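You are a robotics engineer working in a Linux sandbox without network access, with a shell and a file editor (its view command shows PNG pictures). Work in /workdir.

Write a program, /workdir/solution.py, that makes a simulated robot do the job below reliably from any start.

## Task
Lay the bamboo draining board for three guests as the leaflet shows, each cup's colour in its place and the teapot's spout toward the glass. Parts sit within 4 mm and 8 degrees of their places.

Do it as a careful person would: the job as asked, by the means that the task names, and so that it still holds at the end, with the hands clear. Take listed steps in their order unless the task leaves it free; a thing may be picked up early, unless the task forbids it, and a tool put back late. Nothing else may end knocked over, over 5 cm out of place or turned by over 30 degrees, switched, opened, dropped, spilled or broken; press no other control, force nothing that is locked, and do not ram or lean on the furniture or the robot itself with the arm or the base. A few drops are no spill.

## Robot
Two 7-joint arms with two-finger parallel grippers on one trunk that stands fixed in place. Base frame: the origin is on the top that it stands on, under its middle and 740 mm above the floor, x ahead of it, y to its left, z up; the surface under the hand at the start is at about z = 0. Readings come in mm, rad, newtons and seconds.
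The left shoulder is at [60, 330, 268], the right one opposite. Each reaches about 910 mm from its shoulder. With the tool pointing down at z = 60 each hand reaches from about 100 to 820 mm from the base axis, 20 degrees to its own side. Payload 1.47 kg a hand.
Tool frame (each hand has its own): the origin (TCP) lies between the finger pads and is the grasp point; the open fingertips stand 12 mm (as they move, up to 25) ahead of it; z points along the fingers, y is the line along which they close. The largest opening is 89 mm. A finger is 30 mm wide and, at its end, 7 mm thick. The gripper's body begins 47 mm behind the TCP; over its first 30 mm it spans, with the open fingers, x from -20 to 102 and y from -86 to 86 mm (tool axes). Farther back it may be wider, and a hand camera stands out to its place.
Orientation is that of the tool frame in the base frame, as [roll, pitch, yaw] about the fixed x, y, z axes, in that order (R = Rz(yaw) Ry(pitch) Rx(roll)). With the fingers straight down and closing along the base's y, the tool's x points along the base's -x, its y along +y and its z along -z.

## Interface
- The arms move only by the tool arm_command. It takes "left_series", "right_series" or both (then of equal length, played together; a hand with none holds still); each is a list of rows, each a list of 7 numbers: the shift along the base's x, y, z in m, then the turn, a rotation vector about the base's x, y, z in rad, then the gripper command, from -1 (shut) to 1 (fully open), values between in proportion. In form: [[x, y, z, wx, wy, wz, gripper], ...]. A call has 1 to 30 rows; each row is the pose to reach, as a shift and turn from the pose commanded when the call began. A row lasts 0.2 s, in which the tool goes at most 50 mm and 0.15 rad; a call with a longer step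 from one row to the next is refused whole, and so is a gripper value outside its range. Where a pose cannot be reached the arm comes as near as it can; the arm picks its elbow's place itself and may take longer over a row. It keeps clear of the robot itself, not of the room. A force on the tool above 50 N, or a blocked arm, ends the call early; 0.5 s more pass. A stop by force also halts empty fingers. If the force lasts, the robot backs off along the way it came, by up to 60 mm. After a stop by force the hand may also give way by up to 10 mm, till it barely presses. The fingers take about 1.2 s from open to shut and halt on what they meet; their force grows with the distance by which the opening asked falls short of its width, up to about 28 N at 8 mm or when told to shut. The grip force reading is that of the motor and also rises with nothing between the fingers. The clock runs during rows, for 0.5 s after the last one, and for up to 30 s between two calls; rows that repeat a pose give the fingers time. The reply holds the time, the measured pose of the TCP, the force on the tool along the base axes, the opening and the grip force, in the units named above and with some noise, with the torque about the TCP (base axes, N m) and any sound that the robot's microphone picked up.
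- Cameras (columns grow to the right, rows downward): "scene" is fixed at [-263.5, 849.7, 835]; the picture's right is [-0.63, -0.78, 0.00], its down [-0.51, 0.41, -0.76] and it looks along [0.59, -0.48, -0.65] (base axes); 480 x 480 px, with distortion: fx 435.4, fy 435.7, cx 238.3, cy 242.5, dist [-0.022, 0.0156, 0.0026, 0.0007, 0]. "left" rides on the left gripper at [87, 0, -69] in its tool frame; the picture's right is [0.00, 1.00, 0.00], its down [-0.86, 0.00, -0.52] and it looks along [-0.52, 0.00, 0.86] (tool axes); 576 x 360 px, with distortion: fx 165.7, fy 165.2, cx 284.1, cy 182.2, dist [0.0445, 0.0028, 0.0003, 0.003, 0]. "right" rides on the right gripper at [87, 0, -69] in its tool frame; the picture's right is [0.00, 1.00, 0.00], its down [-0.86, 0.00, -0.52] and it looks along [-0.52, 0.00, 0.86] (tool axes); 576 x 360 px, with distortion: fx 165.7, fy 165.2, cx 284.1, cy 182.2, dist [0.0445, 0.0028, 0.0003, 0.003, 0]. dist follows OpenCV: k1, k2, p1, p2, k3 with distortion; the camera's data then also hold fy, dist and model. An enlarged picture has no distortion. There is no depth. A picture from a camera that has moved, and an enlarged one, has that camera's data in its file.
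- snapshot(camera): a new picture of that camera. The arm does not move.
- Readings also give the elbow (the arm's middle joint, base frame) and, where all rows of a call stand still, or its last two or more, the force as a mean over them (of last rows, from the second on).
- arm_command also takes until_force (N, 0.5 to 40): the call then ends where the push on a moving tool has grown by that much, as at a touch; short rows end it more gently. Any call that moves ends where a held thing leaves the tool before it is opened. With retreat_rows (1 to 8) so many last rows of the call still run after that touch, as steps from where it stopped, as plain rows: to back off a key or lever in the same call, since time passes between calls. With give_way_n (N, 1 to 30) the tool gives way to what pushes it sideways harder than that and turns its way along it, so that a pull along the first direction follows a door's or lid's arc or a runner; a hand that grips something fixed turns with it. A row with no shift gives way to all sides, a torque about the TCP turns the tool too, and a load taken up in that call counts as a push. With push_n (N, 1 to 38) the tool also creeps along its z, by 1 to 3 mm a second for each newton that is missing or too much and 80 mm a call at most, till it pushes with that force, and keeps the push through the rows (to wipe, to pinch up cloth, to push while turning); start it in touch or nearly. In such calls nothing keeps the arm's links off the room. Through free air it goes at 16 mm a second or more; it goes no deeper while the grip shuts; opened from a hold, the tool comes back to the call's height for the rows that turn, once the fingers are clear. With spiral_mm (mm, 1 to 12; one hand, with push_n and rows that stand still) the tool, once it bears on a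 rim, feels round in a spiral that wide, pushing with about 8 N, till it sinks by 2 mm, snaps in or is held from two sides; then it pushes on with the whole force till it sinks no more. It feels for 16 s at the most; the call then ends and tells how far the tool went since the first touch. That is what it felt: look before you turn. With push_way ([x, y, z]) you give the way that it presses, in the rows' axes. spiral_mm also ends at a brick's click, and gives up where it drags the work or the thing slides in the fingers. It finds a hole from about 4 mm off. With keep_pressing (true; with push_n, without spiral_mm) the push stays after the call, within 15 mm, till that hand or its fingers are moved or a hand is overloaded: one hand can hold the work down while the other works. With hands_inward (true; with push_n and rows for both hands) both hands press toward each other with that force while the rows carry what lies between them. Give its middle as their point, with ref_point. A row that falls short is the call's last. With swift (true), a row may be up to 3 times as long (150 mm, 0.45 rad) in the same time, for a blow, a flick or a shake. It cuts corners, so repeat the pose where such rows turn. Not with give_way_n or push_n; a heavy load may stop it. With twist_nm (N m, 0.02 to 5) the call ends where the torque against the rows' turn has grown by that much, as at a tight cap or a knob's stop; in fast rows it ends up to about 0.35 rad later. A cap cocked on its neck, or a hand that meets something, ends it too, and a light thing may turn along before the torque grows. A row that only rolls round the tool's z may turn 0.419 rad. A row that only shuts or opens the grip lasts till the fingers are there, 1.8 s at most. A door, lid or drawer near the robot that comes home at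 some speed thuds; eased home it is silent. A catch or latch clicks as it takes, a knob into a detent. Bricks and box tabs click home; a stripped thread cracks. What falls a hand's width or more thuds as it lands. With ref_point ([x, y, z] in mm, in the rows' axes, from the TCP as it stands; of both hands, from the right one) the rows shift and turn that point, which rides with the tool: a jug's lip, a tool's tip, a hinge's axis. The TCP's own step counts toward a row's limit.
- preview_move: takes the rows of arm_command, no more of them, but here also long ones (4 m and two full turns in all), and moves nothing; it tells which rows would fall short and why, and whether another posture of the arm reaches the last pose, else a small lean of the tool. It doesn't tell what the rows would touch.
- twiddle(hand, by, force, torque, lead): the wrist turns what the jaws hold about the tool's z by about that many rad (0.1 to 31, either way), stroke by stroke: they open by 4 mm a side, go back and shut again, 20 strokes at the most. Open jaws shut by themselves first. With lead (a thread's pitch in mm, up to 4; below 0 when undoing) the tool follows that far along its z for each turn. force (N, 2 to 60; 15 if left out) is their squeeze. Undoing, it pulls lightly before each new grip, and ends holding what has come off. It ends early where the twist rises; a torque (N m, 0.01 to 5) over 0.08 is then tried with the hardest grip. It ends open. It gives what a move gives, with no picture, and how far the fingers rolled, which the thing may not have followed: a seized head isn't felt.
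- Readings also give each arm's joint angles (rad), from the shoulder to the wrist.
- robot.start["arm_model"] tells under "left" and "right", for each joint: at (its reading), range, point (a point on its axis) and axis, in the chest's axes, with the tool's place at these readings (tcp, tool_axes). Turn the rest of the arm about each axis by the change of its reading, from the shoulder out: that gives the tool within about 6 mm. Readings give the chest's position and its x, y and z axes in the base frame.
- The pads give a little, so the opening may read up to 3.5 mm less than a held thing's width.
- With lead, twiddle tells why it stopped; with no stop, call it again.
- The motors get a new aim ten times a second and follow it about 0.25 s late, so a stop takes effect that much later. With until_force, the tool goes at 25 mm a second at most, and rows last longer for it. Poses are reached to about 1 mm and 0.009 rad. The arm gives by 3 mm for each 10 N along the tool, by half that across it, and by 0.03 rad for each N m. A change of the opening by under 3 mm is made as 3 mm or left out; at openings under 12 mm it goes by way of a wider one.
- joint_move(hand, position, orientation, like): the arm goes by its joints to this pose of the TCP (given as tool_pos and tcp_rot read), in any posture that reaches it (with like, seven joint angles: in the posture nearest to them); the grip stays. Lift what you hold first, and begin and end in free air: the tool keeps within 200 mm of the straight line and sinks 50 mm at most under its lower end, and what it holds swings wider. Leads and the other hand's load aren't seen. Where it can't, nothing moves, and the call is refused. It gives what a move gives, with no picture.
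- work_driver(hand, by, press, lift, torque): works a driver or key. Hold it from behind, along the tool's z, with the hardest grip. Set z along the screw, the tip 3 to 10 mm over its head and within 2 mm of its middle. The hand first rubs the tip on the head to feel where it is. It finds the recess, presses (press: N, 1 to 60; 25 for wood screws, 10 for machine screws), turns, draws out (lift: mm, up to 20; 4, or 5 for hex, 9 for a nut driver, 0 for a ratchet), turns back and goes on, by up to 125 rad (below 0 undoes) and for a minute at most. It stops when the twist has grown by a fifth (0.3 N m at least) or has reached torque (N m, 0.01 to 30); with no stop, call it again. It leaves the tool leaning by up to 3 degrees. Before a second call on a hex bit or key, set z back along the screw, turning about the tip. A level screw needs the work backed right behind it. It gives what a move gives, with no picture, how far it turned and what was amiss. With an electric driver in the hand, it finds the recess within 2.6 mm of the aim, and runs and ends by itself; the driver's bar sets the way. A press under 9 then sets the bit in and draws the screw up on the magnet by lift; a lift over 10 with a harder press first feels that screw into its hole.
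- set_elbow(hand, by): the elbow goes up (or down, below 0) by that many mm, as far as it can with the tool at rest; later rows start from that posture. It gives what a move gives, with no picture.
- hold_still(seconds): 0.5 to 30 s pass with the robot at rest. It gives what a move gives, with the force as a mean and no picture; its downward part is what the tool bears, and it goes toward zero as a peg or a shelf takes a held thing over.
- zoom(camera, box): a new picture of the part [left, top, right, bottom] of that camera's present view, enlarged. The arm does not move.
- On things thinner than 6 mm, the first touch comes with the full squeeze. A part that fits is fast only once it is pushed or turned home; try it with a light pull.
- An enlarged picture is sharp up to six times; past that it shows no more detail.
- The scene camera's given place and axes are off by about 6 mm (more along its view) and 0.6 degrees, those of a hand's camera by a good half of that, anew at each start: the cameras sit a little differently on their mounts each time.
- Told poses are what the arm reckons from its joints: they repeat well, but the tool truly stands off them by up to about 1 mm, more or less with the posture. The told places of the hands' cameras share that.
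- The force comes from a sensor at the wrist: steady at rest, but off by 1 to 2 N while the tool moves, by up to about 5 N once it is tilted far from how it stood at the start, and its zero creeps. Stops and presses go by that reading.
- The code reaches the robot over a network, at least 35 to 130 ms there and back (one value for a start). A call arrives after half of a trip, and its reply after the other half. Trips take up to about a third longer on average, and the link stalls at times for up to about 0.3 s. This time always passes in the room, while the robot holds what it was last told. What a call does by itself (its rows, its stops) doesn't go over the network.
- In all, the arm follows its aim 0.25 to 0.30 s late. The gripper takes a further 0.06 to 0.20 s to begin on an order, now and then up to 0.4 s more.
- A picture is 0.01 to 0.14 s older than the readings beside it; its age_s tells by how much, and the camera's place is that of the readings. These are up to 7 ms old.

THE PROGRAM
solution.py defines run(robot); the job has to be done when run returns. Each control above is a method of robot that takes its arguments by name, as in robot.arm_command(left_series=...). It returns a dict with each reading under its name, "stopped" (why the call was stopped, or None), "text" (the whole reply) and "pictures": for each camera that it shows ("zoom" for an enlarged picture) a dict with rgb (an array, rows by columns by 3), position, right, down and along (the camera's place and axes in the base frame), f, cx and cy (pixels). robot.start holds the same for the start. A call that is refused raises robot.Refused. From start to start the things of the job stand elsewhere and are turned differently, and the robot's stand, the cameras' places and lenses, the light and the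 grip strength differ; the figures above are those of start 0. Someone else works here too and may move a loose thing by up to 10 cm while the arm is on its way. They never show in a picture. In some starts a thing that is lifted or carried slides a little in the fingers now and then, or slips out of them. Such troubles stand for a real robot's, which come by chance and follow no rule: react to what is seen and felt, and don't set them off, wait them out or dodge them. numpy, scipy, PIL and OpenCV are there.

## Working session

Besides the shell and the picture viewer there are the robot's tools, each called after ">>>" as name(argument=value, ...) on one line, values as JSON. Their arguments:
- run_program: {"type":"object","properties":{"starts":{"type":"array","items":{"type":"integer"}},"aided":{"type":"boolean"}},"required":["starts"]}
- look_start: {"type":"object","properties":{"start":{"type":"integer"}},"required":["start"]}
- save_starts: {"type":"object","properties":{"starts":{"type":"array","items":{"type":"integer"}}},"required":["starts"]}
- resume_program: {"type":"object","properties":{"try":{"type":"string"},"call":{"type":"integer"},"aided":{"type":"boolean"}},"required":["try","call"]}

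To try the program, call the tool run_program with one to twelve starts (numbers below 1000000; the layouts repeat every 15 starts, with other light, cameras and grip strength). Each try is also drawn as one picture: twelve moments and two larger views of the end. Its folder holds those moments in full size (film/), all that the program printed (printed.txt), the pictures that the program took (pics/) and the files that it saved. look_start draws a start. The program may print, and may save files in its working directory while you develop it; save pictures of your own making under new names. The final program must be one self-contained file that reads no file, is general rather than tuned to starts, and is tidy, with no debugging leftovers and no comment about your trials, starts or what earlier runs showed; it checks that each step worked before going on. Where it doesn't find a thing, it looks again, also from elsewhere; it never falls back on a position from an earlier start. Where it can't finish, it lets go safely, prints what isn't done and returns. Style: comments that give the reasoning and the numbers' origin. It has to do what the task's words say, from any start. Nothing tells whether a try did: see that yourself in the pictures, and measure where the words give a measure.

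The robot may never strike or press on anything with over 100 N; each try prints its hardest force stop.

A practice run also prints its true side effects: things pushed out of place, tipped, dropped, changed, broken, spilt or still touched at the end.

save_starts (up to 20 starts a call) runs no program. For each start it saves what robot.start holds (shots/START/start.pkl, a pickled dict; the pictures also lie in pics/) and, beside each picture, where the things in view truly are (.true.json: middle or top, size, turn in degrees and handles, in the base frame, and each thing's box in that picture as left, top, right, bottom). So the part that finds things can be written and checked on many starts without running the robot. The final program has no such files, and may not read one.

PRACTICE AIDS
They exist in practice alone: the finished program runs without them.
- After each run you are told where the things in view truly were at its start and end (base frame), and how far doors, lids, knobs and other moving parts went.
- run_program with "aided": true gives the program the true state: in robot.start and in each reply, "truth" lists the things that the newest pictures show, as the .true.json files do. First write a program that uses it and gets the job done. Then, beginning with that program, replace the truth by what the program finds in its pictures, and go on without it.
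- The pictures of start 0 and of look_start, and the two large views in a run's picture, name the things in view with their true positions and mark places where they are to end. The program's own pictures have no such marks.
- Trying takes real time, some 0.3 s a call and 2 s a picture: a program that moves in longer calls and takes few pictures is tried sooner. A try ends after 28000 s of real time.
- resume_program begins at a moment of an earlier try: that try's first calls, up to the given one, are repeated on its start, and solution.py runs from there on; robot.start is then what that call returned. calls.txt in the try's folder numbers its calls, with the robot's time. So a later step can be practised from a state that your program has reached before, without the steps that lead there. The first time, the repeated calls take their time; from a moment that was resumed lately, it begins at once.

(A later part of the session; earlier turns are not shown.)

```bash
cd /workdir; cat src/40_arm.py src/50_scene.py | head -c 29000
```

```text
# ---------------------------------------------------------------------------
# The arms.
# ---------------------------------------------------------------------------

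FULL_OPENING = 88.9
# From robot.start["arm_model"]: the links, and where the wrist's centre lies from the TCP.
UPPER_ARM, FOREARM, WRIST_BACK, WRIST_ASIDE = 297.7, 351.2, 247.0, 76.0
ARM_SPAN = (140.0, 644.0)  # shoulder to wrist: its 134 to 649 mm less a margin
MAX_AZIMUTH = 1.15         # farther round, a raised arm comes near the trunk, the other arm or the wall
MAX_TWIST = 2.9            # the last joint ends at 3.05
LINK_RADIUS = 65.0


class Trouble(Exception):
    """A step did not work.  The job goes on from what is seen next."""


class OutOfReach(Trouble):
    pass


class NoRoom(Trouble):
    pass


def fingertip(opening):
    """How far the fingertips stand ahead of the TCP.

    They swing on 55 mm links: 12 mm when wide open, 25 mm when nearly shut.
    """
    return np.sqrt(55 ** 2 - ((opening - 17) / 2) ** 2) - 29.6


def finger_boxes(opening):
    """Both fingers with their linkage, as boxes in the tool frame (from side views)."""
    inner, tip = opening / 2, fingertip(opening)
    one = [(-15, 15, inner, inner + 7, tip - 12, tip),
           (-15, 15, inner, inner + 15, tip - 42, tip - 12),
           (-13, 13, inner - 2, inner + 22, tip - 56, tip - 42),
           (-10, 10, inner - 8, inner + 36, tip - 68, tip - 54),
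           (-10, 10, inner - 8, 57 + opening / 3, tip - 90, tip - 66)]
    return one + [(x0, x1, -y1, -y0, z0, z1) for x0, x1, y0, y1, z0, z1 in one]


# The gripper's body in two steps, the block on its back, the camera, its bracket and the wrist.
HAND_BOXES = [(-26, 26, -52, 52, -85, -47), (-38, 38, -52, 52, -180, -85), (-57, -33, -17, 17, -127, -85),
              (66, 102, -22, 22, -90, -47), (38, 90, -12, 12, -135, -75), (-48, 48, -48, 48, -300, -180)]


@cache
def hand_points(opening):
    """Points at most 14 mm apart all over the hand, in the tool frame."""
    points = []
    for box in finger_boxes(opening) + HAND_BOXES:
        low, high = np.array(box[::2]), np.array(box[1::2])
        grid = np.array(list(itertools.product(*(np.linspace(a, b, int((b - a) / 14) + 2) for a, b in zip(low, high)))))
        points.append(grid[((grid == low) | (grid == high)).any(axis=1)])
    return np.vstack(points)


def tool_pose(position, heading, lean=0.0):
    """The tool pointing down, its camera looking along heading.

    lean tips it about the line along which the fingers close, so the pads stay
    upright; above 0 it brings the camera's side down.
    """
    return upright(*position, heading) @ pose_of(turn=(0, np.pi - lean, 0))


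class Arm:
    """One arm with its gripper and camera.

    A stance is (radius, azimuth, height, twist, lean) about the arm's own
    column; twist is 0 with the camera on the far side.  With the elbow on top
    each of these is close to one joint's work, so a move by the joints passes
    through blends of the two stances.
    """

    def __init__(self, robot, side):
        self.robot, self.side = robot, side
        self.outward = 1 if side == "left" else -1
        start = robot.start
        self.shoulder = np.array(start["arm_model"][side]["point"][0]) + start["chest position"]
        self.lens = start["pictures"][side]
        self.mount = np.eye(4)
        self.read(start)
        self.aim, self.asked = self.pose, self.opening
        self.camera_on_tool = inverse(self.pose) @ camera_pose(self.lens)

    def read(self, reply):
        self.pose = pose_of(reply[self.side + "_tool_pos"],
                            Rotation.from_euler("xyz", reply[self.side + "_tcp_rot"]).as_rotvec())
        self.opening = reply[self.side + "_grip_width"]
        self.stopped = reply["stopped"]
        self.time, self.reply = reply["time_s"], reply  #D

    @property
    def is_empty(self):
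        """Fingers with nothing between them reach the opening that they are asked for."""
        return self.opening < self.asked + 1 or "left the tool" in (self.stopped or "")

    def stance_of(self, tool):
        x, y = tool[:2, 3] - self.shoulder[:2]
        azimuth = np.arctan2(y, x)
        twist = wrap(np.arctan2(-tool[0, 1], tool[1, 1]) - azimuth - np.pi)
        return np.array([np.hypot(x, y), azimuth, tool[2, 3], twist, np.arctan2(-tool[2, 0], -tool[2, 2])])

    def tool_at(self, stance):
        radius, azimuth, height, twist, lean = stance
        x, y = self.shoulder[:2] + radius * np.array([np.cos(azimuth), np.sin(azimuth)])
        return tool_pose((x, y, height), azimuth + np.pi + twist, lean)

    def stretch(self, x, y):
        """How far a point lies off where this arm works most easily: 400 mm out, and ahead rather than aside."""
        radius, azimuth, *_ = self.stance_of(tool_pose((x, y, 0), 0))
        return abs(radius - 400) + radius * max(0, abs(azimuth) - MAX_AZIMUTH) * 2

    def wrist_at(self, tool):
        behind = apply(tool, (0, 0, -WRIST_BACK))
        home = (self.shoulder - behind) * (1, 1, 0)
        home -= tool[:3, 2] * (home @ tool[:3, 2])
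        return behind + WRIST_ASIDE * home / np.linalg.norm(home)

    def slack(self, tool):
        """How far the wrist is inside its reach at this pose; below 0 if it is outside."""
        span = np.linalg.norm(self.wrist_at(tool) - self.shoulder)
        return min(span - ARM_SPAN[0], ARM_SPAN[1] - span)

    def link_points(self, tool):
        """The elbow and the forearm's middle, for a pose within reach."""
        wrist = self.wrist_at(tool)
        span = np.linalg.norm(wrist - self.shoulder)
        ahead = (wrist - self.shoulder) / span
        outward = (tool[:3, 3] - self.shoulder) * (1, 1, 0)
        over = np.cross(np.cross(outward, UP), ahead)
        along = (span ** 2 + UPPER_ARM ** 2 - FOREARM ** 2) / (2 * span)
        elbow = self.shoulder + along * ahead + np.sqrt(UPPER_ARM ** 2 - along ** 2) * over / np.linalg.norm(over)
        return np.array([elbow, (elbow + wrist) / 2])

    def bend(self, tool):
        """How far the tool is bent from the forearm toward the robot, as seen from the side.

        At 0 two joints line up.  A move beyond that flips the wrist, and the tool then strays far from its way.
        """
        elbow, middle = self.link_points(tool)
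        axis = np.cross(UP, tool[:3, 3] - self.shoulder)
        inward = np.cross(axis / np.linalg.norm(axis), middle - elbow)
        return np.arctan2(tool[:3, 2] @ inward, tool[:3, 2] @ (middle - elbow))

    def go(self, tool, control, **arguments):
        """Have this control of the robot bring the tool to a pose; tells whether it got there."""
        try:
            self.read(control(**arguments))
        except self.robot.Refused:
            raise OutOfReach(f"the {self.side} arm finds no way") from None
        # Poses are reached to about 1 mm; after a stop or a shortfall the robot counts from where it is.
        arrived = self.stopped is None and np.linalg.norm(self.pose[:3, 3] - tool[:3, 3]) < 4
        self.aim = tool if arrived else self.pose
        return arrived

    def swing(self, tool):
        """Go by the joints, to the posture with the elbow on top: rows would let it drift sideways."""
        _, azimuth, _, twist, _ = self.stance_of(tool)
        # The right arm is the left one's mirror image, so its joints count the other way.
        like = [-self.outward * azimuth, 0.0, 0.0, 2.0, 0.0, 1.2, self.outward * twist]
        if not self.go(tool, self.robot.joint_move, hand=self.side, position=tool[:3, 3].tolist(),
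                       orientation=Rotation.from_matrix(tool[:3, :3]).as_euler("xyz").tolist(),
                       like=[float(angle) for angle in like]):
            raise Trouble(f"the {self.side} arm stopped on its way")

    def rows(self, tool, step):
        """A straight way to this pose, in rows of at most step (mm) and 0.1 rad."""
        shift = tool[:3, 3] - self.aim[:3, 3]
        turn = Rotation.from_matrix(tool[:3, :3] @ self.aim[:3, :3].T).as_rotvec()
        count = min(30, 1 + int(max(np.linalg.norm(shift) / step, np.linalg.norm(turn) / 0.1)))
        grip = float(np.clip(2 * self.asked / FULL_OPENING - 1, -1, 1))
        return {self.side + "_series": [[*(shift * k / count / 1000).tolist(), *(turn * k / count).tolist(), grip]
                                        for k in range(1, count + 1)]}

    def reaches(self, tool):
        return "every row is in reach" in self.robot.preview_move(**self.rows(tool, 45))["text"]

    def slide(self, tool, step=40.0, **options):
        """Go straight to a pose; tells whether the hand got there."""
        return self.go(tool, self.robot.arm_command, **self.rows(tool, step), **options)

    def grip(self, opening):
        self.asked = opening
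        if abs(opening - self.opening) > 1:
            self.slide(self.aim)

    def zoom(self, box):
        picture = self.robot.zoom(camera=self.side, box=[int(round(side)) for side in box])["pictures"]["zoom"]
        return View(picture, self.pose, self.opening, self.mount)

    def look_wide(self, times):
        """The picture's upper two thirds (the hand fills the rest), in parts enlarged so many times."""
        height, width = np.array(self.lens["rgb"].shape[:2]) / times
        return [self.zoom([column * width, row * height, (column + 1) * width, (row + 1) * height])
                for row in range(int(np.ceil(times * 2 / 3))) for column in range(times)]

    def look_at(self, points):
        """A list of one picture, enlarged just enough to hold these points; empty if they are out of sight."""
        local = apply(inverse(self.pose @ self.camera_on_tool @ self.mount), points)
        local = local[local[:, 2] > 10]
        if len(local) == 0:
            return []
        ray = np.clip(local[:, :2] / local[:, 2:], -2, 2)
        ray *= 1 + self.lens["dist"][0] * (ray ** 2).sum(axis=1, keepdims=True)
        pixels = ray * self.lens["f"] + (self.lens["cx"], self.lens["cy"])
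        size = np.array(self.lens["rgb"].shape[1::-1], float)
        # The gripper's body fills the lowest sixth of the picture.
        low, high = np.maximum(pixels.min(axis=0), 0), np.minimum(pixels.max(axis=0), size * (1, 5 / 6))
        if (high - low).min() < 3:
            return []
        half = size / 2 * max(1 / 6, *((high - low) / size))
        middle = np.clip((low + high) / 2, half, size - half)
        return [self.zoom([*(middle - half), *(middle + half)])]


# ---------------------------------------------------------------------------
# What stands where.
# ---------------------------------------------------------------------------

# Support for a pose: bare wood gives up to 0.3, a round thing of another kind
# up to 0.6, and the thing itself from 0.6 in deep shade to nearly 1.
THERE, FOUND, SURE = 0.4, 0.5, 0.8
# From close by, bare wood gives under 0.1, and a dark part in the hand's shade as little as 0.3.
GONE = 0.22
# A part on its side is told by its silhouette, and any two straight edges side by side give that up to 0.55.
FOUND_LYING = 0.58
# A coaster's underside is a plain oblong of nearly a pocket's size, and an empty pocket gives it up to 0.6.
FOUND_UPTURNED = 0.65


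class Thing:
    """A thing with the pose that it was last seen in, kept relative to whatever carries it."""

    def __init__(self, name, shape, pose=None, base=None, seat=None, sink=0.0):
        self.name, self.kind, self.base, self.seat, self.sink = name, shape, base, seat, sink
        self.shape = shape  # its kind, unless it lies on its side
        self.carrier, self.offset = None, pose

    @property
    def pose(self):
        return self.offset if self.carrier is None else self.carrier.pose @ self.offset

    def put(self, pose, carrier=None):
        self.carrier, self.offset = carrier, pose if carrier is None else inverse(carrier.pose) @ pose

    @property
    def state(self):
        return self.shape, self.carrier, self.offset

    @state.setter
    def state(self, state):
        self.shape, self.carrier, self.offset = state

    def swap(self, other):
        self.state, other.state = other.state, self.state

    @property
    def has_fallen(self):
        return self.shape is not self.kind

    def stand_up(self):
        """Count a held part as righted, with the end upward from which the hand has come."""
        shape = self.shape
        offsets = [self.offset @ turn @ shape.stands for turn in shape.turns]
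        self.shape, self.offset = shape.righted, min(offsets, key=lambda offset: offset[2, 2])

    @property
    def footing(self):
        """The pose that a grip goes by: a round part can be taken with upright pads however it leans, a coaster can't."""
        return self.pose if self.kind is COASTER else levelled(self.pose)

    @property
    def goal(self):
        return self.base.pose @ self.seat

    def sits(self, pose):
        """Seats leave 1.2 to 2.5 mm of play and are 5 mm deep or more, so a part on a seat's edge stands high or askew."""
        error = inverse(self.goal) @ self.shape.turned_like(pose, self.goal)
        return (np.hypot(*error[:2, 3]) < 3.5 and -4 < error[2, 3] < 2.5
                and tilt_of(error) < np.radians(3.5) and abs(yaw_of(error)) < np.radians(5))

    @property
    def is_home(self):
        return self.base is None or (self.carrier is self.base and self.base.is_home and self.sits(self.pose))

    def seen_at(self, pose):
        """The height of a seat's floor, or of the table, is known better than a picture tells."""
        if self.base.is_home and not self.has_fallen and self.sits(pose):
            self.put(upright(*pose[:2, 3], self.goal[2, 3], yaw_of(pose)), self.base)
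        elif self.shape in LYING.get(self.kind, []) and pose[2, 3] < 3 and tilt_of(pose) < 0.15:
            self.put(upright(*pose[:2, 3], 0, yaw_of(pose)))
        else:
            self.put(pose)

    @property
    def points(self):
        return apply(self.pose, np.vstack(self.shape.hulls))

    @property
    def surround(self):
        """What a picture of it should hold."""
        return 1.2 * self.points - 0.2 * self.points.mean(axis=0)

    def blocks(self):
        """Its body in the base frame, as rows like those of Shape.body with the yaw added."""
        pose, rows = self.pose, []
        for (x, y, length, width, rounding, top, slant), hull in zip(self.shape.body, self.shape.hulls):
            askew = top / 2 * np.sin(tilt_of(pose))
            rows.append((*apply(pose, (x, y, top / 2))[:2], length, width, rounding + askew,
                         apply(pose, hull)[:, 2].max(), slant, yaw_of(pose)))
        return rows


def gap(points, blocks):
    """The least distance from these points to the blocks, which are solid down to the table: 100 mm at most, 0 or less inside."""
    def sideways(points, blocks):
        x, y, length, width, rounding, _, slant, yaw = blocks.T
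        dx, dy, cos, sin = points[:, :1] - x, points[:, 1:2] - y, np.cos(yaw), np.sin(yaw)
        along, across = dx * cos + dy * sin, dy * cos - dx * sin - slant * points[:, 2:]
        return np.hypot(np.maximum(abs(along) - length, 0), np.maximum(abs(across) - width, 0)) - rounding

    middle = points.mean(axis=0, keepdims=True)
    near = blocks[sideways(middle, blocks)[0] < np.linalg.norm(points - middle, axis=1).max() + 100]
    aside, above = sideways(points, near), points[:, 2:] - near[:, 5]
    return np.where(above > 0, np.hypot(np.maximum(aside, 0), above), aside).min(initial=100.0)


def around(pose, reach):
    x, y = pose[:2, 3]
    return x - reach, x + reach, y - reach, y + reach


class Scene:
    def __init__(self):
        self.stand, self.wall = Thing("stand", STAND, np.eye(4)), Thing("wall", WALL)
        self.board, self.leaflet = Thing("board", BOARD), Thing("leaflet", LEAFLET)
        named = {"board": self.board}
        for name, shape, base, place, sink in STEPS:
            named[name] = Thing(name, shape, None, named[base], upright(*place), sink)
        self.parts = [named[step[0]] for step in STEPS]
        self.table = self.last_loss = None
        self.begun = False  # until a part has been picked up, all are on the table

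    def lay_out(self, board):
        self.board.put(board)
        self.last_loss = board
        y = board[1, 3]
        self.wall.put(upright(0, y + TABLE_HALF))
        self.table = (0, TABLE_FRONT, y - TABLE_HALF + 20, y + TABLE_HALF - 20)

    def known(self, *but):
        return [thing for thing in (self.stand, self.wall, self.board, self.leaflet, *self.parts)
                if thing.offset is not None and thing not in but]

    def blocks(self, *but):
        return np.array([row for thing in self.known(*but) for row in thing.blocks()])

    def lost(self):
        return [part for part in self.parts if part.offset is None]

    def loose(self):
        return [part for part in self.parts if part.offset is not None and part.carrier is None]

    def forget(self, thing):
        """Whatever stood on it is no longer known either."""
        for part in self.parts:
            if part.carrier is thing:
                self.forget(part)
        self.last_loss = thing.pose
        thing.state = thing.kind, None, None

    def unhidden(self, thing, views):
        """These views, less what other things hide of this one: only what stands higher than its edges can."""
        level = apply(thing.pose, thing.shape.edges[:, :3])[:, 2].min()
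        hulls = [apply(other.pose, hull) for other in self.known(thing, self.wall) for hull in other.shape.hulls]
        hulls = [np.maximum(hull, (-np.inf, -np.inf, level)) for hull in hulls if hull[:, 2].max() > level + 1]
        return [view.behind(hulls) for view in views]

    def measure(self, thing, views, reach, freedom):
        """The best pose within reach (mm) of where a thing is thought to be, its support, and how much of it shows."""
        if not views:
            return thing.pose, 0.0, 0.0
        shape, guess = thing.shape, thing.pose
        views = self.unhidden(thing, views)
        best = best_fit(shape, [guess], views, freedom)
        if best[1] < SURE and best[2] > 0:
            guesses = search(shape, views, around(guess, reach), 2, guess[2, 3])
            guesses = [shape.turned_like(pose, guess) for pose in guesses]
            if freedom is ASKEW:
                guesses += [tipped for pose in (guess, *guesses[:1]) for tipped in tipped_ways(shape, pose, views[0].eye)]
            if isinstance(thing.carrier, Arm) and best[1] < FOUND:
                guesses += slid_ways(guess) + swivelled_ways(guess, thing.carrier.pose, shape.width)
            other = best_fit(shape, guesses, views, freedom)
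            # A sliver of an outline fits anywhere, so another pose must show enough and be clearly better.
            if other[1] > best[1] + 0.08 and other[2] > min(0.3, best[2]):
                best = other
        log("   measure", dump("measure", views, name=thing.name, guess=guess, result=best, freedom=freedom, held=isinstance(thing.carrier, Arm)), thing.name, "moved", (best[0] - guess)[:3, 3], "tilt", np.degrees(tilt_of(best[0])), "yaw", np.degrees(wrap(yaw_of(best[0]) - yaw_of(guess))), "sup", best[1], "seen", best[2], true_error(thing, best[0]))  #D
        return best

    def recheck(self, views):
        """Forget the loose parts that these pictures show to be gone: what falls may push others away."""
        for part in self.loose():
            near = showing(part.shape, part.pose, views)
            if near and part.pose[2, 3] < 3:
                near = self.unhidden(part, near)
                _, score, seen = best_fit(part.shape, [part.pose], near, FLAT)
                log("   recheck", part.name, score, seen)  #D
                if seen > 2 and score < GONE:
                    self.forget(part)

    def guesses(self, kind, views, area, count):
        """(shape, pose, freedom) for where parts of a kind may be: on the table, or on the board and what is laid on it."""
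        board, outline = np.array(self.board.blocks()), self.board.points
        x0, y0 = np.maximum(area[::2], outline[:, :2].min(axis=0))
        x1, y1 = np.minimum(area[1::2], outline[:, :2].max(axis=0))

        def on_table(shape):
            return [pose for pose in search(shape, views, area, count) if gap(pose[None, :3, 3], board) > 0]

        def on_board(shape, levels):
            return [pose for level in levels if self.begun and x0 < x1 and y0 < y1
                    for pose in search(shape, views, (x0, x1, y0, y1), 2, level)]

        # An outline is still found from 3 mm above or below, so levels 6 mm apart miss nothing.
        seats = [part.goal[2, 3] + up for part in self.parts if part.kind is kind and part.base.is_home for up in (0, 6)]
        yield from ((kind, pose, FLAT) for pose in on_table(kind))
        yield from ((kind, pose, ASKEW) for pose in on_board(kind, {6 * round(level / 6) - 1 for level in (29, 35, 41, 47, *seats)}))
        for shape in LYING.get(kind, []) if self.begun else []:
            for pose in on_table(shape) + on_board(shape, (BOARD_TOP, BOARD_TOP + 10)):
                yield shape, refit_lying(shape, pose, showing(shape, pose, views)), ASKEW
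        if self.begun and kind is COASTER:
            yield from ((shape, pose, FLAT) for shape in (UPTURNED, ON_END) for pose in on_table(shape))
            yield from ((UPTURNED, pose, ASKEW) for pose in on_board(UPTURNED, (29, 35, 41, 47)))
            for pose in self.leaning(views):
                # It may just as well lean on another part, and then lies only roughly in the plane that was searched.
                loosely = fit(UPTURNED, pose, showing(UPTURNED, pose, views), 3 * ASKEW, (10, 8, 6, 5, 4, 3))
                yield from itertools.product((COASTER, UPTURNED), (pose, loosely), [ASKEW])

    def leaning(self, views):
        """Guesses for a coaster that has one end on the table and the other on an edge of the board.

        Its length makes that 20 degrees at the least, and steps of 7 degrees move its ends by 6 mm.
        """
        for side, (length, distance) in enumerate(((180, 110), (110, 180)) * 2):
            for slope in np.radians(range(20, 63, 7)):
                frame = (self.board.pose @ upright(0, 0, 0, side * np.pi / 2)
                         @ pose_of((0, -distance, BOARD_TOP), (slope, 0, 0)))
                for pose in search(UPTURNED, [view.within(frame) for view in views], (-length, length, -60, 0), 1):
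                    yield frame @ pose

    def find(self, things, views, area):
        """Give poses to these lost parts: the best borne out among those that stand clear of all else."""
        candidates = []
        for kind, count in Counter(thing.kind for thing in things).items():
            # The edges of known parts are accounted for, and could pass for this kind's; but it may stand on some of them.
            bases = [base for part in self.parts if part.kind is kind and part.base.is_home for base in (part.base, part.base.base)]
            hulls = [apply(other.pose, hull) for other in self.known(*bases) if other in self.parts for hull in other.shape.hulls]
            unexplained = [view.behind(hulls) for view in views]
            for shape, pose, freedom in self.guesses(kind, unexplained, area, 3 + 2 * count):
                pose, score, seen = best_fit(shape, [pose], showing(shape, pose, unexplained), freedom)
                needed = FOUND if shape is kind else FOUND_UPTURNED if kind is COASTER else FOUND_LYING
                # A fit that is free to rise and tip finds some match in any one picture, so it needs more than two.
                if score > needed and seen > (0.5 if freedom is FLAT else 2):
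                    # A longer outline is less likely to match by chance, or to match a part of something else.
                    candidates.append((score * np.sqrt(len((shape if kind is COASTER else kind).edges)), kind, shape, pose))
        log("   candidates", [(float(round(c[0] / np.sqrt(len((c[2] if c[1] is COASTER else c[1]).edges)), 2)), c[1] is not c[2], c[3][:3, 3].round().tolist(), round(np.degrees(tilt_of(c[3])))) for c in candidates] if len(things) < 4 else "")  #D
        for _, kind, shape, pose in sorted(candidates, key=lambda candidate: -candidate[0]):
            for thing in [thing for thing in things if thing.kind is kind and thing.offset is None][:1]:
                # Its middle, from just above where a seat would hold it, must be free of all else.
                core = np.maximum(np.vstack([shape.hulls[0] * 0.7, (0, 0, 0)]), (-np.inf, -np.inf, thing.sink + 2))
                if gap(apply(pose, core), self.blocks()) > 0:
                    thing.shape = shape
                    thing.put(pose)
        self.sort_by_colour(things, views)
        for thing in things:
            if thing.offset is not None:
                thing.seen_at(thing.pose)
        log("   find", dump("find", views, area=area, names=[thing.name for thing in things], known={thing.name: thing.pose for thing in self.known()}), [(thing.name, None if thing.pose is None else thing.pose[:3, 3].round().tolist()) for thing in things])  #D

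    @staticmethod
    def sort_by_colour(things, views):
        """Share out the poses among the cups of each kind so that each gets the one of its colour."""
        for kind in (AROMA_CUP, TASTING_CUP):
            cups = [thing for thing in things if thing.kind is kind]
            found = [(cup.state, tint_inside(cup.shape, cup.pose, views)) for cup in cups if cup.offset is not None]
            order = min(itertools.permutations(cups, len(found)), key=lambda order: sum(
                np.linalg.norm(tint - TINTS[cup.name.split()[0]]) for cup, (_, tint) in zip(order, found)))
            for cup in cups:
                cup.state = kind, None, None
            for cup, (state, _) in zip(order, found):
                cup.state = state

    def find_leaflet(self, views):
        """It stands beyond the board and faces the robot; its lower edge leads to it."""
        x, y = self.board.pose[:2, 3]
        guesses = search(LEAFLET, views, (x + 110, TABLE_FRONT, y - 300, y + 300), 3, yaws=-np.pi / 2 + np.arange(-0.5, 0.5, 0.02))
        pose, score, _ = best_fit(LEAFLET, guesses, views, FLAT * 7, (30, 20, 12, 8, 5, 3, 2))
        log("   leaflet", pose[:3, 3] if pose is not None else None, score)  #D
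        if score > THERE:
            self.leaflet.put(pose)
```

```bash
cd /workdir; cat src/60_planner.py
```

```text
# ---------------------------------------------------------------------------
# Choosing the arm, the grip and the way.
# ---------------------------------------------------------------------------

OPEN_TO_PICK, OPEN_TO_LEAVE = 14, 10  # wider than the part, both sides together
HOVER = 60.0                          # of the fingertips or a part's foot over their aim, for a first look
DRAG = 70.0                           # over half of a coaster's length, the most that it can reach over the board
RELAY = 2.5                           # the cost of setting a part down on its way
TALL = 200.0                          # the stand, the leaflet and the wall are taller, the parts lower
# (radius, greatest azimuth) by which a way may go: round the leaflet, off the wall, or out from beside the trunk.
DETOURS = (None, (430, np.pi), (330, np.pi), (400, 0.9), (330, 0.4))
LEANS = (0.0, 0.17, -0.17, 0.35, -0.35, 0.52, -0.52)


def grips_for(shape):
    """The tool's poses in a part's frame, each with a cost for being less than the plain one."""
    # The teapot is held by its belly, with the spout toward the camera or away from it.
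    angles = [end + off for end in (0, np.pi) for off in (0, 0.4, -0.4)] if shape is TEAPOT else [0.0]
    # A coaster can be held toward one end, as far as the 30 mm pads stay on it; but
    # the farther out it is held, the likelier it is to fall end over end if it slips.
    shifts = (0, 12, -12, 23, -23, 34, -34) if shape in (COASTER, UPTURNED) else [0]
    for lean, angle, shift in itertools.product(LEANS, angles, shifts):
        # A leaning finger is set so that the part's axis runs slantwise over its pad from near the lower corner.
        aside = 20 * np.sin(lean)
        height = shape.tips + (15 - abs(aside)) * abs(np.sin(lean))
        grip = tool_pose((shift, 0, height), angle, lean) @ pose_of((-aside, 0, -fingertip(shape.width)))
        yield 6 * abs(lean) + abs(np.sin(angle)) + (shift / 20) ** 2, grip


def slanted_grip(shape):
    """For a fallen part: the tool leans 45 degrees toward its x, and as far the other way once that points up."""
    x, z, lean = shape.slant
    return tool_pose((x, 0, z), np.pi * (lean > 0), lean) @ pose_of((0, 0, 12 - fingertip(shape.width)))


def hover_height(shape):
    return shape.height - shape.tips + HOVER


@dataclass
class Plan:
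    cost: float
    arm: Arm = None
    pick: np.ndarray = None  # the tool's pose on the part
    spot: np.ndarray = None  # where on the table the part goes first; None if it goes straight to its place or onto its foot


class Planner:
    def __init__(self, scene, arms):
        self.scene, self.arms = scene, arms
        self.refused = []  # (arm, tool pose) that the robot turned out not to reach

    def link_room(self, arm, tool):
        """The robot keeps its links off itself but not off the wall or the leaflet."""
        tall = [row for thing in (self.scene.wall, self.scene.leaflet) if thing.offset is not None for row in thing.blocks()]
        return gap(arm.link_points(tool), np.array(tall)) - LINK_RADIUS

    def berth(self, arm, points):
        """How far these points of a hand lie beyond where the robot may refuse to go, for fear of meeting itself.

        Its previews keep up to 80 mm off a column's axis, and 135 mm off the other arm's from the shoulder up.
        """
        return min((np.hypot(*(points[:, :2] - other.shoulder[:2]).T)
                    - np.where((other is not arm) & (points[:, 2] > 200), 135, 80)).min() for other in self.arms)

    def strain(self, arm, tool, rise, opening, blocks):
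        """How awkward it is to come down to this pose from so far above it; infinite if it can't be done."""
        slack = min(arm.slack(tool), arm.slack(raised(tool, rise)))
        twist = abs(arm.stance_of(tool)[3])
        if slack < 0 or twist > MAX_TWIST or any(
                other is arm and apart(pose, tool) < 12 and np.abs(pose - tool)[:3, :3].max() < 0.3
                for other, pose in self.refused):
            return np.inf
        points = apply(tool, hand_points(round(opening)))
        # What is lower than the fingertips is what the part stands on.
        room = min(gap(points, blocks[blocks[:, 5] > points[:, 2].min() - 0.5]), self.link_room(arm, tool),
                   gap(arm.wrist_at(tool)[None], blocks[blocks[:, 5] < TALL]) - LINK_RADIUS)
        berth = min(self.berth(arm, points), self.berth(arm, points + rise * UP))
        bend = min(arm.bend(tool), arm.bend(raised(tool, rise)))
        if room < 3 or berth < -20 or bend < 0.15 or points[:, 2].min() < 1:
            return np.inf
        return ((max(0, 15 - room) / 10) ** 2 + (max(0, 40 - slack) / 30) ** 2 + (max(0, 10 - berth) / 8) ** 2
                + (max(0, 0.5 - bend) / 0.25) ** 2 + 0.05 * twist ** 2)

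    def best_turn(self, arm, thing, pose, grip, rise, opening, gone=()):
        """The strain and the tool's pose for the best of the ways round in which the part is the same."""
        blocks = self.scene.blocks(thing, *gone)
        tools = [pose @ turn @ grip for turn in thing.shape.turns]
        return min(((self.strain(arm, tool, rise, opening, blocks), tool) for tool in tools), key=lambda pair: pair[0])

    def best_place(self, arm, thing, goal, grip):
        return self.best_turn(arm, thing, goal, grip, thing.sink + HOVER, thing.shape.width + OPEN_TO_LEAVE)

    def picks(self, thing, pose, gone=()):
        """All workable (cost, arm, grip, tool) for the part at this pose, the best first."""
        rise, opening = hover_height(thing.shape), thing.shape.width + OPEN_TO_PICK
        options = [(cost + strain, arm, grip, tool) for arm in self.arms for cost, grip in grips_for(thing.shape)
                   for strain, tool in [self.best_turn(arm, thing, pose, grip, rise, opening, gone)]]
        return sorted((option for option in options if option[0] < np.inf), key=lambda option: option[0])

    def best_move(self, thing, picks, goal):
        best = Plan(np.inf)
        for cost, arm, grip, tool in picks:
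            if cost >= best.cost:
                break
            cost += self.best_place(arm, thing, goal, grip)[0]
            if cost < best.cost:
                best = Plan(cost, arm, tool)
        return best

    def free_spots(self, thing, arms):
        """Open places on the table, those first that are handy for these arms and not far from the part."""
        _, front, y0, y1 = self.scene.table
        blocks, spots = self.scene.blocks(thing), []
        for x, y in itertools.product(np.arange(110, front - 150, 30), np.arange(y0 + 80, y1 - 80, 30)):
            room = gap(np.array([(x, y, 0)]), blocks) - thing.shape.radius
            if room > 25:
                stretch = max(80, *(arm.stretch(x, y) for arm in arms))
                spots.append((stretch + 4 * max(0, 45 - room) + 0.1 * apart(thing.pose, upright(x, y)), x, y))
        chosen = []
        for _, x, y in sorted(spots):
            if all(apart(spot, upright(x, y)) > 80 for spot in chosen):
                chosen.append(upright(x, y))
        turns = np.arange(0, thing.shape.period, np.pi / 3) if thing.shape.period else [0.0]
        return [spot @ upright(0, 0, 0, turn) for spot in chosen[:4] for turn in turns]

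    def plan_for(self, thing):
        """Straight to its place if that is easy, else by way of the table, to change the grip or the hand."""
        picks = self.picks(thing, thing.footing)
        best = self.best_move(thing, picks, thing.goal)
        if picks and best.cost > 4:
            for spot in self.free_spots(thing, [picks[0][1]]) + self.free_spots(thing, self.arms):
                first = self.best_move(thing, picks, spot)
                # A poor grip counts only half for a part that is merely set down on the table.
                cost = first.cost / 2 + RELAY
                if cost < best.cost:
                    cost += self.best_move(thing, self.picks(thing, spot), thing.goal).cost
                    if cost < best.cost:
                        best = Plan(cost, first.arm, first.pick, spot)
        return best

    def plan_upright(self, thing):
        """Stand a fallen part up where it lies, or first carry it to where there is room for that."""
        shape = thing.shape
        grip, rise, opening = slanted_grip(shape), hover_height(shape), shape.width + OPEN_TO_PICK

        def from_here(pose):
            return min((Plan(strain, arm, tool) for arm in self.arms
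                        for strain, tool in [self.best_turn(arm, thing, pose, grip, rise, opening)]),
                       key=lambda plan: plan.cost)

        best, picks = from_here(thing.footing), self.picks(thing, thing.footing)
        for spot in self.free_spots(thing, [picks[0][1]]) if picks and best.cost > RELAY else []:
            first = self.best_move(thing, picks, spot)
            cost = first.cost + RELAY + from_here(spot).cost
            if cost < best.cost:
                best = Plan(cost, first.arm, first.pick, spot)
        return best

    def plan(self, thing):
        """The coasters are all alike, so the loose one that is easiest to move takes this one's part."""
        twins = [part for part in self.scene.parts if part is thing or (
            part.kind is thing.kind is COASTER and part.offset is not None and not part.is_home)]
        plans = []
        for twin in twins:
            thing.swap(twin)
            plans.append((self.plan_upright(thing) if thing.has_fallen else self.plan_for(thing), twin))
            thing.swap(twin)
        best, twin = min(plans, key=lambda pair: pair[0].cost)
        if best.cost == np.inf:
            raise NoRoom(f"no hand has room to move the {thing.name}")
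        thing.swap(twin)
        return best

    def plan_aside(self, thing):
        """To some open place on the table."""
        picks = self.picks(thing, thing.footing)
        for spot in self.free_spots(thing, [picks[0][1]]) if picks else []:
            best = self.best_move(thing, picks, spot)
            if best.arm is not None and apart(spot, thing.pose) > 80:
                return Plan(best.cost, best.arm, best.pick, spot)
        raise NoRoom(f"no hand has room to move the {thing.name} aside")

    def in_the_way(self, thing):
        """The parts that have to go before a hand gets at this one, the uppermost first; None if that would not help.

        With all its neighbours gone, each that leaves room after all is let back, the early steps first.
        """
        pose = thing.footing
        gone = [part for part in self.scene.parts
                if part is not thing and part.offset is not None and apart(part.pose, pose) < 170]
        if not self.picks(thing, pose, gone):
            return None
        for part in gone:
            others = [other for other in gone if other is not part]
            if part.carrier not in gone and self.picks(thing, pose, others):
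                gone = others
        return gone[::-1]

    def plan_drag(self, thing):
        """The arm, its shut fingers' pose on the part's top, and the shift from there toward the most open table."""
        points, blocks = thing.points, self.scene.blocks(thing)
        top = points[points[:, 2] > points[:, 2].max() - 3].mean(axis=0)
        headings = np.arange(0, 6.28, np.pi / 12)
        shift = max((upright(DRAG * np.cos(heading), DRAG * np.sin(heading)) for heading in headings),
                    key=lambda shift: gap(apply(shift, points) * (1, 1, 0), blocks))
        # The fingers follow the part down, to the table if it gets away from under them.
        end = raised(shift, 10 - top[2])
        strain, arm, tool = min(((6 * abs(lean) + sum(self.strain(arm, pose, HOVER, 0, blocks) for pose in (tool, end @ tool)), arm, tool)
                                 for arm, heading, lean in itertools.product(self.arms, headings, LEANS)
                                 for tool in [tool_pose(top, heading, lean) @ pose_of((0, 0, -fingertip(0)))]),
                                key=lambda option: option[0])
        if strain == np.inf:
            raise NoRoom(f"no hand has room to move the {thing.name}")
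        return arm, tool, shift

    def way(self, arm, goal, detours):
        """Stances that lead to a pose over everything, and no higher than needed: a part that slips falls less far.

        The first is straight over the hand and the last straight over the goal.
        """
        held = [thing for thing in self.scene.parts if thing.carrier is arm]
        # Someone may have moved a loose part by up to 100 mm, and a lost one may be anywhere, even on the board.
        unsure = [drum(part.shape.radius + 100, part.points[:, 2].max(), *part.pose[:2, 3]) for part in self.scene.loose()]
        unsure += [drum(2000, BOARD_TOP + part.shape.height) for part in self.scene.lost()]
        blocks = np.vstack([self.scene.blocks(*held), *((*block, 0) for block in (drum(2000, 0), *unsure))])
        points = np.vstack([hand_points(round(arm.opening)),
                            *(apply(thing.offset, np.vstack(thing.shape.hulls)) for thing in held)])

        tall = blocks[:, 5] > TALL

        def tall_room(tool):
            """Off what can't be passed over; the robot's berth has a margin of its own, and gets 20 mm's credit."""
            hand = apply(tool, points)
            return min(gap(hand, blocks[tall]), self.berth(arm, hand) + 20)

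        if gap(apply(goal, points), blocks[tall]) < 1:
            raise OutOfReach(f"no room there for the {arm.side} hand")
        tight = [(tool, tall_room(tool)) for tool in (arm.aim, goal)]

        def is_clear(tool, room):
            # Where a way begins or ends close to something tall, the room need only grow from there.
            needed = min(room, *(least - 1 + apart(tool, end) / 8 for end, least in tight))
            return (arm.slack(tool) >= -3 and arm.bend(tool) > 0 and gap(apply(tool, points), blocks[~tall]) >= room
                    and tall_room(tool) >= needed and self.link_room(arm, tool) >= 2)

        def clear(a, b, room):
            change = np.abs(b - a)
            count = 2 + int((change[0] + a[0] * change[1] + change[2] + 100 * change[3] + 300 * change[4]) / 20)
            return all(is_clear(arm.tool_at(stance), room) for stance in np.linspace(a, b, count))

        ends = np.array([arm.stance_of(arm.aim), arm.stance_of(goal)])
        # A detour has to save 90 mm of height.
        options = sorted(itertools.product(np.arange(ends[:, 2].min(), 460, 15), detours),
                         key=lambda option: option[0] + 90 * bool(option[1]))
        for room, (height, detour) in itertools.product((20, 10, 2), options):
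            stances = list(np.maximum(ends, (-np.inf, -np.inf, height, -np.inf, -np.inf)))
            if detour:
                radius, azimuth = detour
                stances[1:1] = [np.array([radius, np.clip(end[1], -azimuth, azimuth), *end[2:]]) for end in stances]
            if all(clear(a, b, room) for a, b in zip(stances, stances[1:])):
                return stances
        raise OutOfReach(f"no clear way for the {arm.side} hand")
```

```bash
cd /workdir; head -n 270 src/70_job.py
```

```text
# ---------------------------------------------------------------------------
# The job.
# ---------------------------------------------------------------------------

TOUCH = 5.0         # N; the force reading is off by up to 2 N while the tool moves
SQUEEZE = 5.0       # mm, for about 17 N; fingers told to shut would snap at a part as it slips, and throw it over
FULL_SQUEEZE = 9.0  # for pressing on a part, and for the coasters: they can't fall over, but swivel when held off their middle
SURVEY_HEIGHT = 300  # of the TCP, which keeps the fingertips over the leaflet's 265 mm
PARK_HEIGHT = 450    # over the other hand's camera, and so out of its pictures
TRIES = 18           # for one part; every fifth goes to a fresh look at everything
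# Twists at which the camera's 120 degrees add up to a circle.  From one place a round thing
# passes for a smaller one nearer by, so a search has to see everything from two.
ALL_ROUND = (-2.1, 0.0, 2.1)
TWICE_ROUND = (-2.6, -1.56, -0.52, 0.52, 1.56, 2.6)


class Job:
    def __init__(self, robot):
        self.arms = [Arm(robot, side) for side in ("left", "right")]
        self.scene = Scene()
        self.planner = Planner(self.scene, self.arms)
        self.parked = set()

    # Moving about.

    def follow(self, arm, stances):
        rise = stances[0][2] - arm.aim[2, 3]
        if rise > 1 and not arm.slide(raised(arm.aim, rise)):
            raise Trouble(f"the {arm.side} hand could not rise")
        for a, b in zip(stances, stances[1:]):
            # The joints bow a way by about 12 mm in 160, which is within the room left for it.
            # A leaning tool strays from the blend as it twists or tips, so it goes in shorter pieces too.
            radius, _, height, twist, lean = abs(b - a)
            pieces = 1 + int(max(np.hypot(radius, height) / 160, lean / 0.55, twist * max(abs(a[4]), abs(b[4])) / 0.8))
            for stance in np.linspace(a, b, pieces + 1)[1:]:
                arm.swing(arm.tool_at(stance))

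    def travel(self, arm, goal):
        """Straight up, across by the joints, and straight down to the goal."""
        stances = self.planner.way(arm, goal, DETOURS)
        log("  travel", arm.side, np.array(stances))  #D
        self.parked.discard(arm)
        try:
            self.follow(arm, stances)
        except OutOfReach:
            # The robot knows its own body better; the widest detour keeps farthest from it.
            self.follow(arm, self.planner.way(arm, goal, DETOURS[-1:]))
        if not arm.slide(goal):
            raise OutOfReach(f"the {arm.side} hand could not come down")

    def park(self, arm):
        """High up and out to its own side, as far as the wall lets it."""
        if arm not in self.parked:
            sideways = self.scene.wall.pose[1, 3] - 150 - arm.shoulder[1]
            goal = arm.tool_at((330, min(0.9 * arm.outward, np.arcsin(np.clip(sideways / 330, -0.3, 1))), PARK_HEIGHT, 0, 0))
            try:
                self.travel(arm, goal)
            except OutOfReach:
                # High over everything, the robot can be left to find its own way round its body.
                arm.slide(raised(arm.aim, PARK_HEIGHT - arm.aim[2, 3]))
                arm.swing(goal)
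            self.parked.add(arm)

    def use(self, arm):
        for other in self.arms:
            if other is not arm:
                self.park(other)

    def look_from(self, arm, x, y, height, look, twists=ALL_ROUND):
        """The pictures that look() takes as the wrist turns, from over this point or as near to it as is easy."""
        self.use(arm)
        radius, azimuth, *_ = arm.stance_of(tool_pose((x, y, height), 0))
        azimuth, views = np.clip(azimuth, -MAX_AZIMUTH, MAX_AZIMUTH), []
        for twist in sorted(twists, reverse=bool(arm.stance_of(arm.aim)[3] > 0)):
            # Near the other arm the robot may refuse; a look from farther back then has to do.
            for limit in (560, 460, 360):
                try:
                    self.travel(arm, arm.tool_at((np.clip(radius, 330, limit), azimuth, height, twist, 0)))
                except OutOfReach:
                    continue
                views += look()
                break
        return views

    def handiest(self, x, y):
        return min(self.arms, key=lambda arm: arm.stretch(x, y))

    # Finding things.

    def look_at_board(self, arm, count):
        """In so many pictures side by side."""
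        cuts = np.linspace(-175, 175, count + 1)
        return [view for left, right in zip(cuts, cuts[1:]) for view in arm.look_at(
            apply(self.scene.board.pose, corners((left - 10, right + 10, -110, 110, BOARD_TOP, 100))))]

    def find_board(self):
        """Nothing is known yet, so the hands stay high, each in front of its own shoulder."""
        for arm in self.arms:
            arm.slide(raised(arm.aim, max(0, SURVEY_HEIGHT + 30 - arm.aim[2, 3])))
        views = []
        for twist, azimuth in ((0, -0.4), (2, -0.3), (-2, -0.3)):
            # The hand that is farther over on the other's side makes room first.
            for arm in sorted(self.arms, key=lambda arm: arm.outward * arm.aim[1, 3]):
                arm.swing(arm.tool_at((420, azimuth * arm.outward, SURVEY_HEIGHT + 30, twist, 0)))
                views += arm.look_wide(2)
            guesses = search(BOARD, views, (100, 650, -650, 650), 3)
            # The cameras' mounts are not measured yet, so pictures disagree by some millimetres.
            pose, score, _ = best_fit(BOARD, guesses, views, FLAT * 7, (12, 8, 5, 3, 2))
            log("board", pose[:3, 3], score)  #D
            if score > THERE:
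                self.scene.lay_out(pose)
                return
        raise Trouble("the board is not to be seen")

    def survey(self):
        """Each hand looks all round from two stations on its side, and measures its mount on the board."""
        scene, views = self.scene, []
        for arm in self.arms:
            x, y = scene.board.pose[:2, 3]
            high = [view for aside in (430, 150)
                    for view in self.look_from(arm, 350, y + arm.outward * aside, SURVEY_HEIGHT, lambda: arm.look_wide(3))]
            low = self.look_from(arm, x, y, 180, lambda: self.look_at_board(arm, 2))
            arm.mount, pose = fit_mount(BOARD, scene.board.pose, high + low)
            score, _ = support(BOARD, pose, low)
            log("mount", arm.mount[:3, 3], Rotation.from_matrix(arm.mount[:3, :3]).as_rotvec() * 1000, pose[:3, 3], np.degrees(yaw_of(pose)), score)  #D
            if score < FOUND:
                raise Trouble("the board is not where it was first seen")
            scene.board.put(pose)
            views += high
        scene.find_leaflet(views)
        scene.find(scene.parts, views, scene.table)

    def look_for_lost(self, x, y, reach):
        """Look all round from over a point for whatever is missing."""
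        scene = self.scene
        if scene.lost():
            arm = self.handiest(x, y)
            views = self.look_from(arm, x, y, SURVEY_HEIGHT, lambda: arm.look_wide(3), TWICE_ROUND)
            x0, x1, y0, y1 = scene.table
            scene.recheck(views)
            scene.find(scene.lost(), views, (max(x0, x - reach), min(x1, x + reach), max(y0, y - reach), min(y1, y + reach)))

    def look_everywhere(self):
        """A part on its side is recognised only from within some 250 mm, so the stations stand close together."""
        y = self.scene.board.pose[1, 3]
        stations = [upright(x, y + aside) for x in (220, 460) for aside in (-450, -150, 150, 450)]
        for station in sorted(stations, key=lambda station: apart(station, self.scene.last_loss)):
            self.look_for_lost(*station[:2, 3], 450)

    def check_board(self, views):
        """Measure the board afresh: a hand's errors then drop out of its aim."""
        scene = self.scene
        pose, score, seen = scene.measure(scene.board, views, 130, UPRIGHT)
        # From low down, the parts on it may leave too little in sight to tell anything.
        if seen > 0.25:
            if score < FOUND:
                raise Trouble("the board is not to be seen")
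            scene.board.put(pose)

    def check_board_round(self, arm, place, reach):
        self.check_board(arm.look_at(corners((*around(place, reach), BOARD_TOP, BOARD_TOP))))

    def check_neighbours(self, arm, place, thing):
        """Someone may have moved a thing by up to 100 mm, and the hand needs some 90 mm round it."""
        scene = self.scene
        views = arm.look_at(corners((*around(place, 170), 0, 50)))
        for other in (scene.board, *scene.loose()):
            if other is not thing and gap(place[None, :3, 3] * (1, 1, 0), np.array(other.blocks())) < 100:
                last = other.state
                _, score, seen = scene.measure(other, views, 6, FLAT)
                # If it turns up nowhere else, it may just be in shade, and its place is still kept clear of.
                if score < THERE and seen > 0.5 and not self.look_nearby(other, views):
                    other.state = last

    def look_nearby(self, thing, views):
        """Search these pictures for a thing that is not where it was; tells whether it turned up."""
        scene, last = self.scene, thing.pose
        if thing is scene.board:
            pose, score, seen = scene.measure(thing, views, 130, FLAT)
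            thing.put(pose)
            return score > FOUND and seen > 0.3
        scene.forget(thing)
        scene.find([thing], views, around(last, 140))
        return thing.offset is not None

    def check_face(self, thing, views):
        """Only its hollows tell which way up a coaster lies: they give 0.4 or more, and its plain underside nothing."""
        views = self.scene.unhidden(thing, views)
        score, seen = support(HOLLOWS, fit(COASTER, thing.pose, views, UPRIGHT), views)
        log("   face", score, seen)  #D
        shape = COASTER if score > GONE else UPTURNED
        if seen > 0.5 and shape is not thing.shape:
            thing.state = shape, None, thing.pose
            raise Trouble(f"the {thing.name} lies the other way up")

    def sight(self, arm, thing, freedom):
        """Measure a part from close by.  If it is gone, look for it, and have the step begun again."""
        views = arm.look_at(thing.surround)
        pose, score, seen = self.scene.measure(thing, views, 12, freedom)
        if score < GONE or seen < 0.25:
            x, y = thing.pose[:2, 3]
            if not self.look_nearby(thing, arm.look_wide(2)):
                self.look_for_lost(x, y, 250)
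            raise Trouble(f"the {thing.name} is not where it was")
        thing.seen_at(pose)
        if thing.shape in (COASTER, UPTURNED):
            self.check_face(thing, views)

    def inspect(self):
        """Measure everything on the board from all round, and check the cups' colours."""
        scene = self.scene
        x, y = scene.board.pose[:2, 3]
        arm = self.handiest(x, y)
        views = self.look_from(arm, x, y, 220, lambda: self.look_at_board(arm, 3))
        self.check_board(views)
        for part in scene.parts:
            if part.carrier is not None:
                # Little shows of a part that bears another; how that one stands tells the rest.
                freedom = FLAT if any(other.carrier is part for other in scene.parts) else ASKEW
                pose, score, seen = scene.measure(part, views, 6, freedom)
                if seen > 0.7 and not (score > THERE and part.sits(pose)):
                    # Nothing that was laid is touched again without a closer look.
                    x, y = part.pose[:2, 3]
                    arm = self.handiest(x, y)
                    close = self.look_from(arm, x, y, 170, lambda: arm.look_at(part.surround))
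                    pose, score, seen = scene.measure(part, close, 12, freedom)
                if seen > 0.7 and score > GONE:
                    part.seen_at(pose)
                elif seen > 0.7:
                    scene.forget(part)
                log("  inspect", part.name, None if part.offset is None else (inverse(part.goal) @ part.pose)[:3, 3], part.is_home)  #D
        scene.sort_by_colour([part for part in scene.parts if part.carrier is not None], views)

    # Handling a part.

    def approach(self, arm, tool, rise):
        """Go to so far over a pose; one that the arm turns out not to reach is not planned again."""
        try:
            self.travel(arm, raised(tool, rise))
            if not arm.reaches(tool):
                raise OutOfReach(f"the {arm.side} hand does not reach down there")
        except OutOfReach:
            self.planner.refused.append((arm, tool))
            raise

    def lower(self, arm, tool):
        """Come down feeling for a touch; what is met on the way is left again at once."""
        if not arm.slide(tool, 5, until_force=TOUCH):
            log("  stopped", arm.stopped, (arm.pose - tool)[:3, 3])  #D
            arm.slide(raised(arm.aim, 20))
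            raise Trouble(f"the {arm.side} hand met something")

    def pick(self, thing, plan):
        arm, shape, planned = plan.arm, thing.shape, thing.footing
        grip, opening = inverse(planned) @ plan.pick, shape.width + OPEN_TO_PICK
        on_table, was_home = planned[2, 3] < 3 and tilt_of(thing.pose) < 0.03, thing.is_home
        self.use(arm)
        # The fingers narrow before they set out and widen only over the part.
        arm.grip(min(arm.asked, opening))
        self.approach(arm, plan.pick, hover_height(shape))
        arm.grip(opening)
        self.check_neighbours(arm, planned, thing)
        # Look from the hover, from just over the part, and with the fingers round it.
        for rise, freedom in ((shape.height - shape.tips + 10, FLAT), (0, UPRIGHT)):
            self.sight(arm, thing, freedom if on_table else ASKEW)
            if thing.is_home and not was_home:
                raise Trouble(f"the {thing.name} is in its place after all")
            tool = shape.turned_like(thing.footing, planned) @ grip
```

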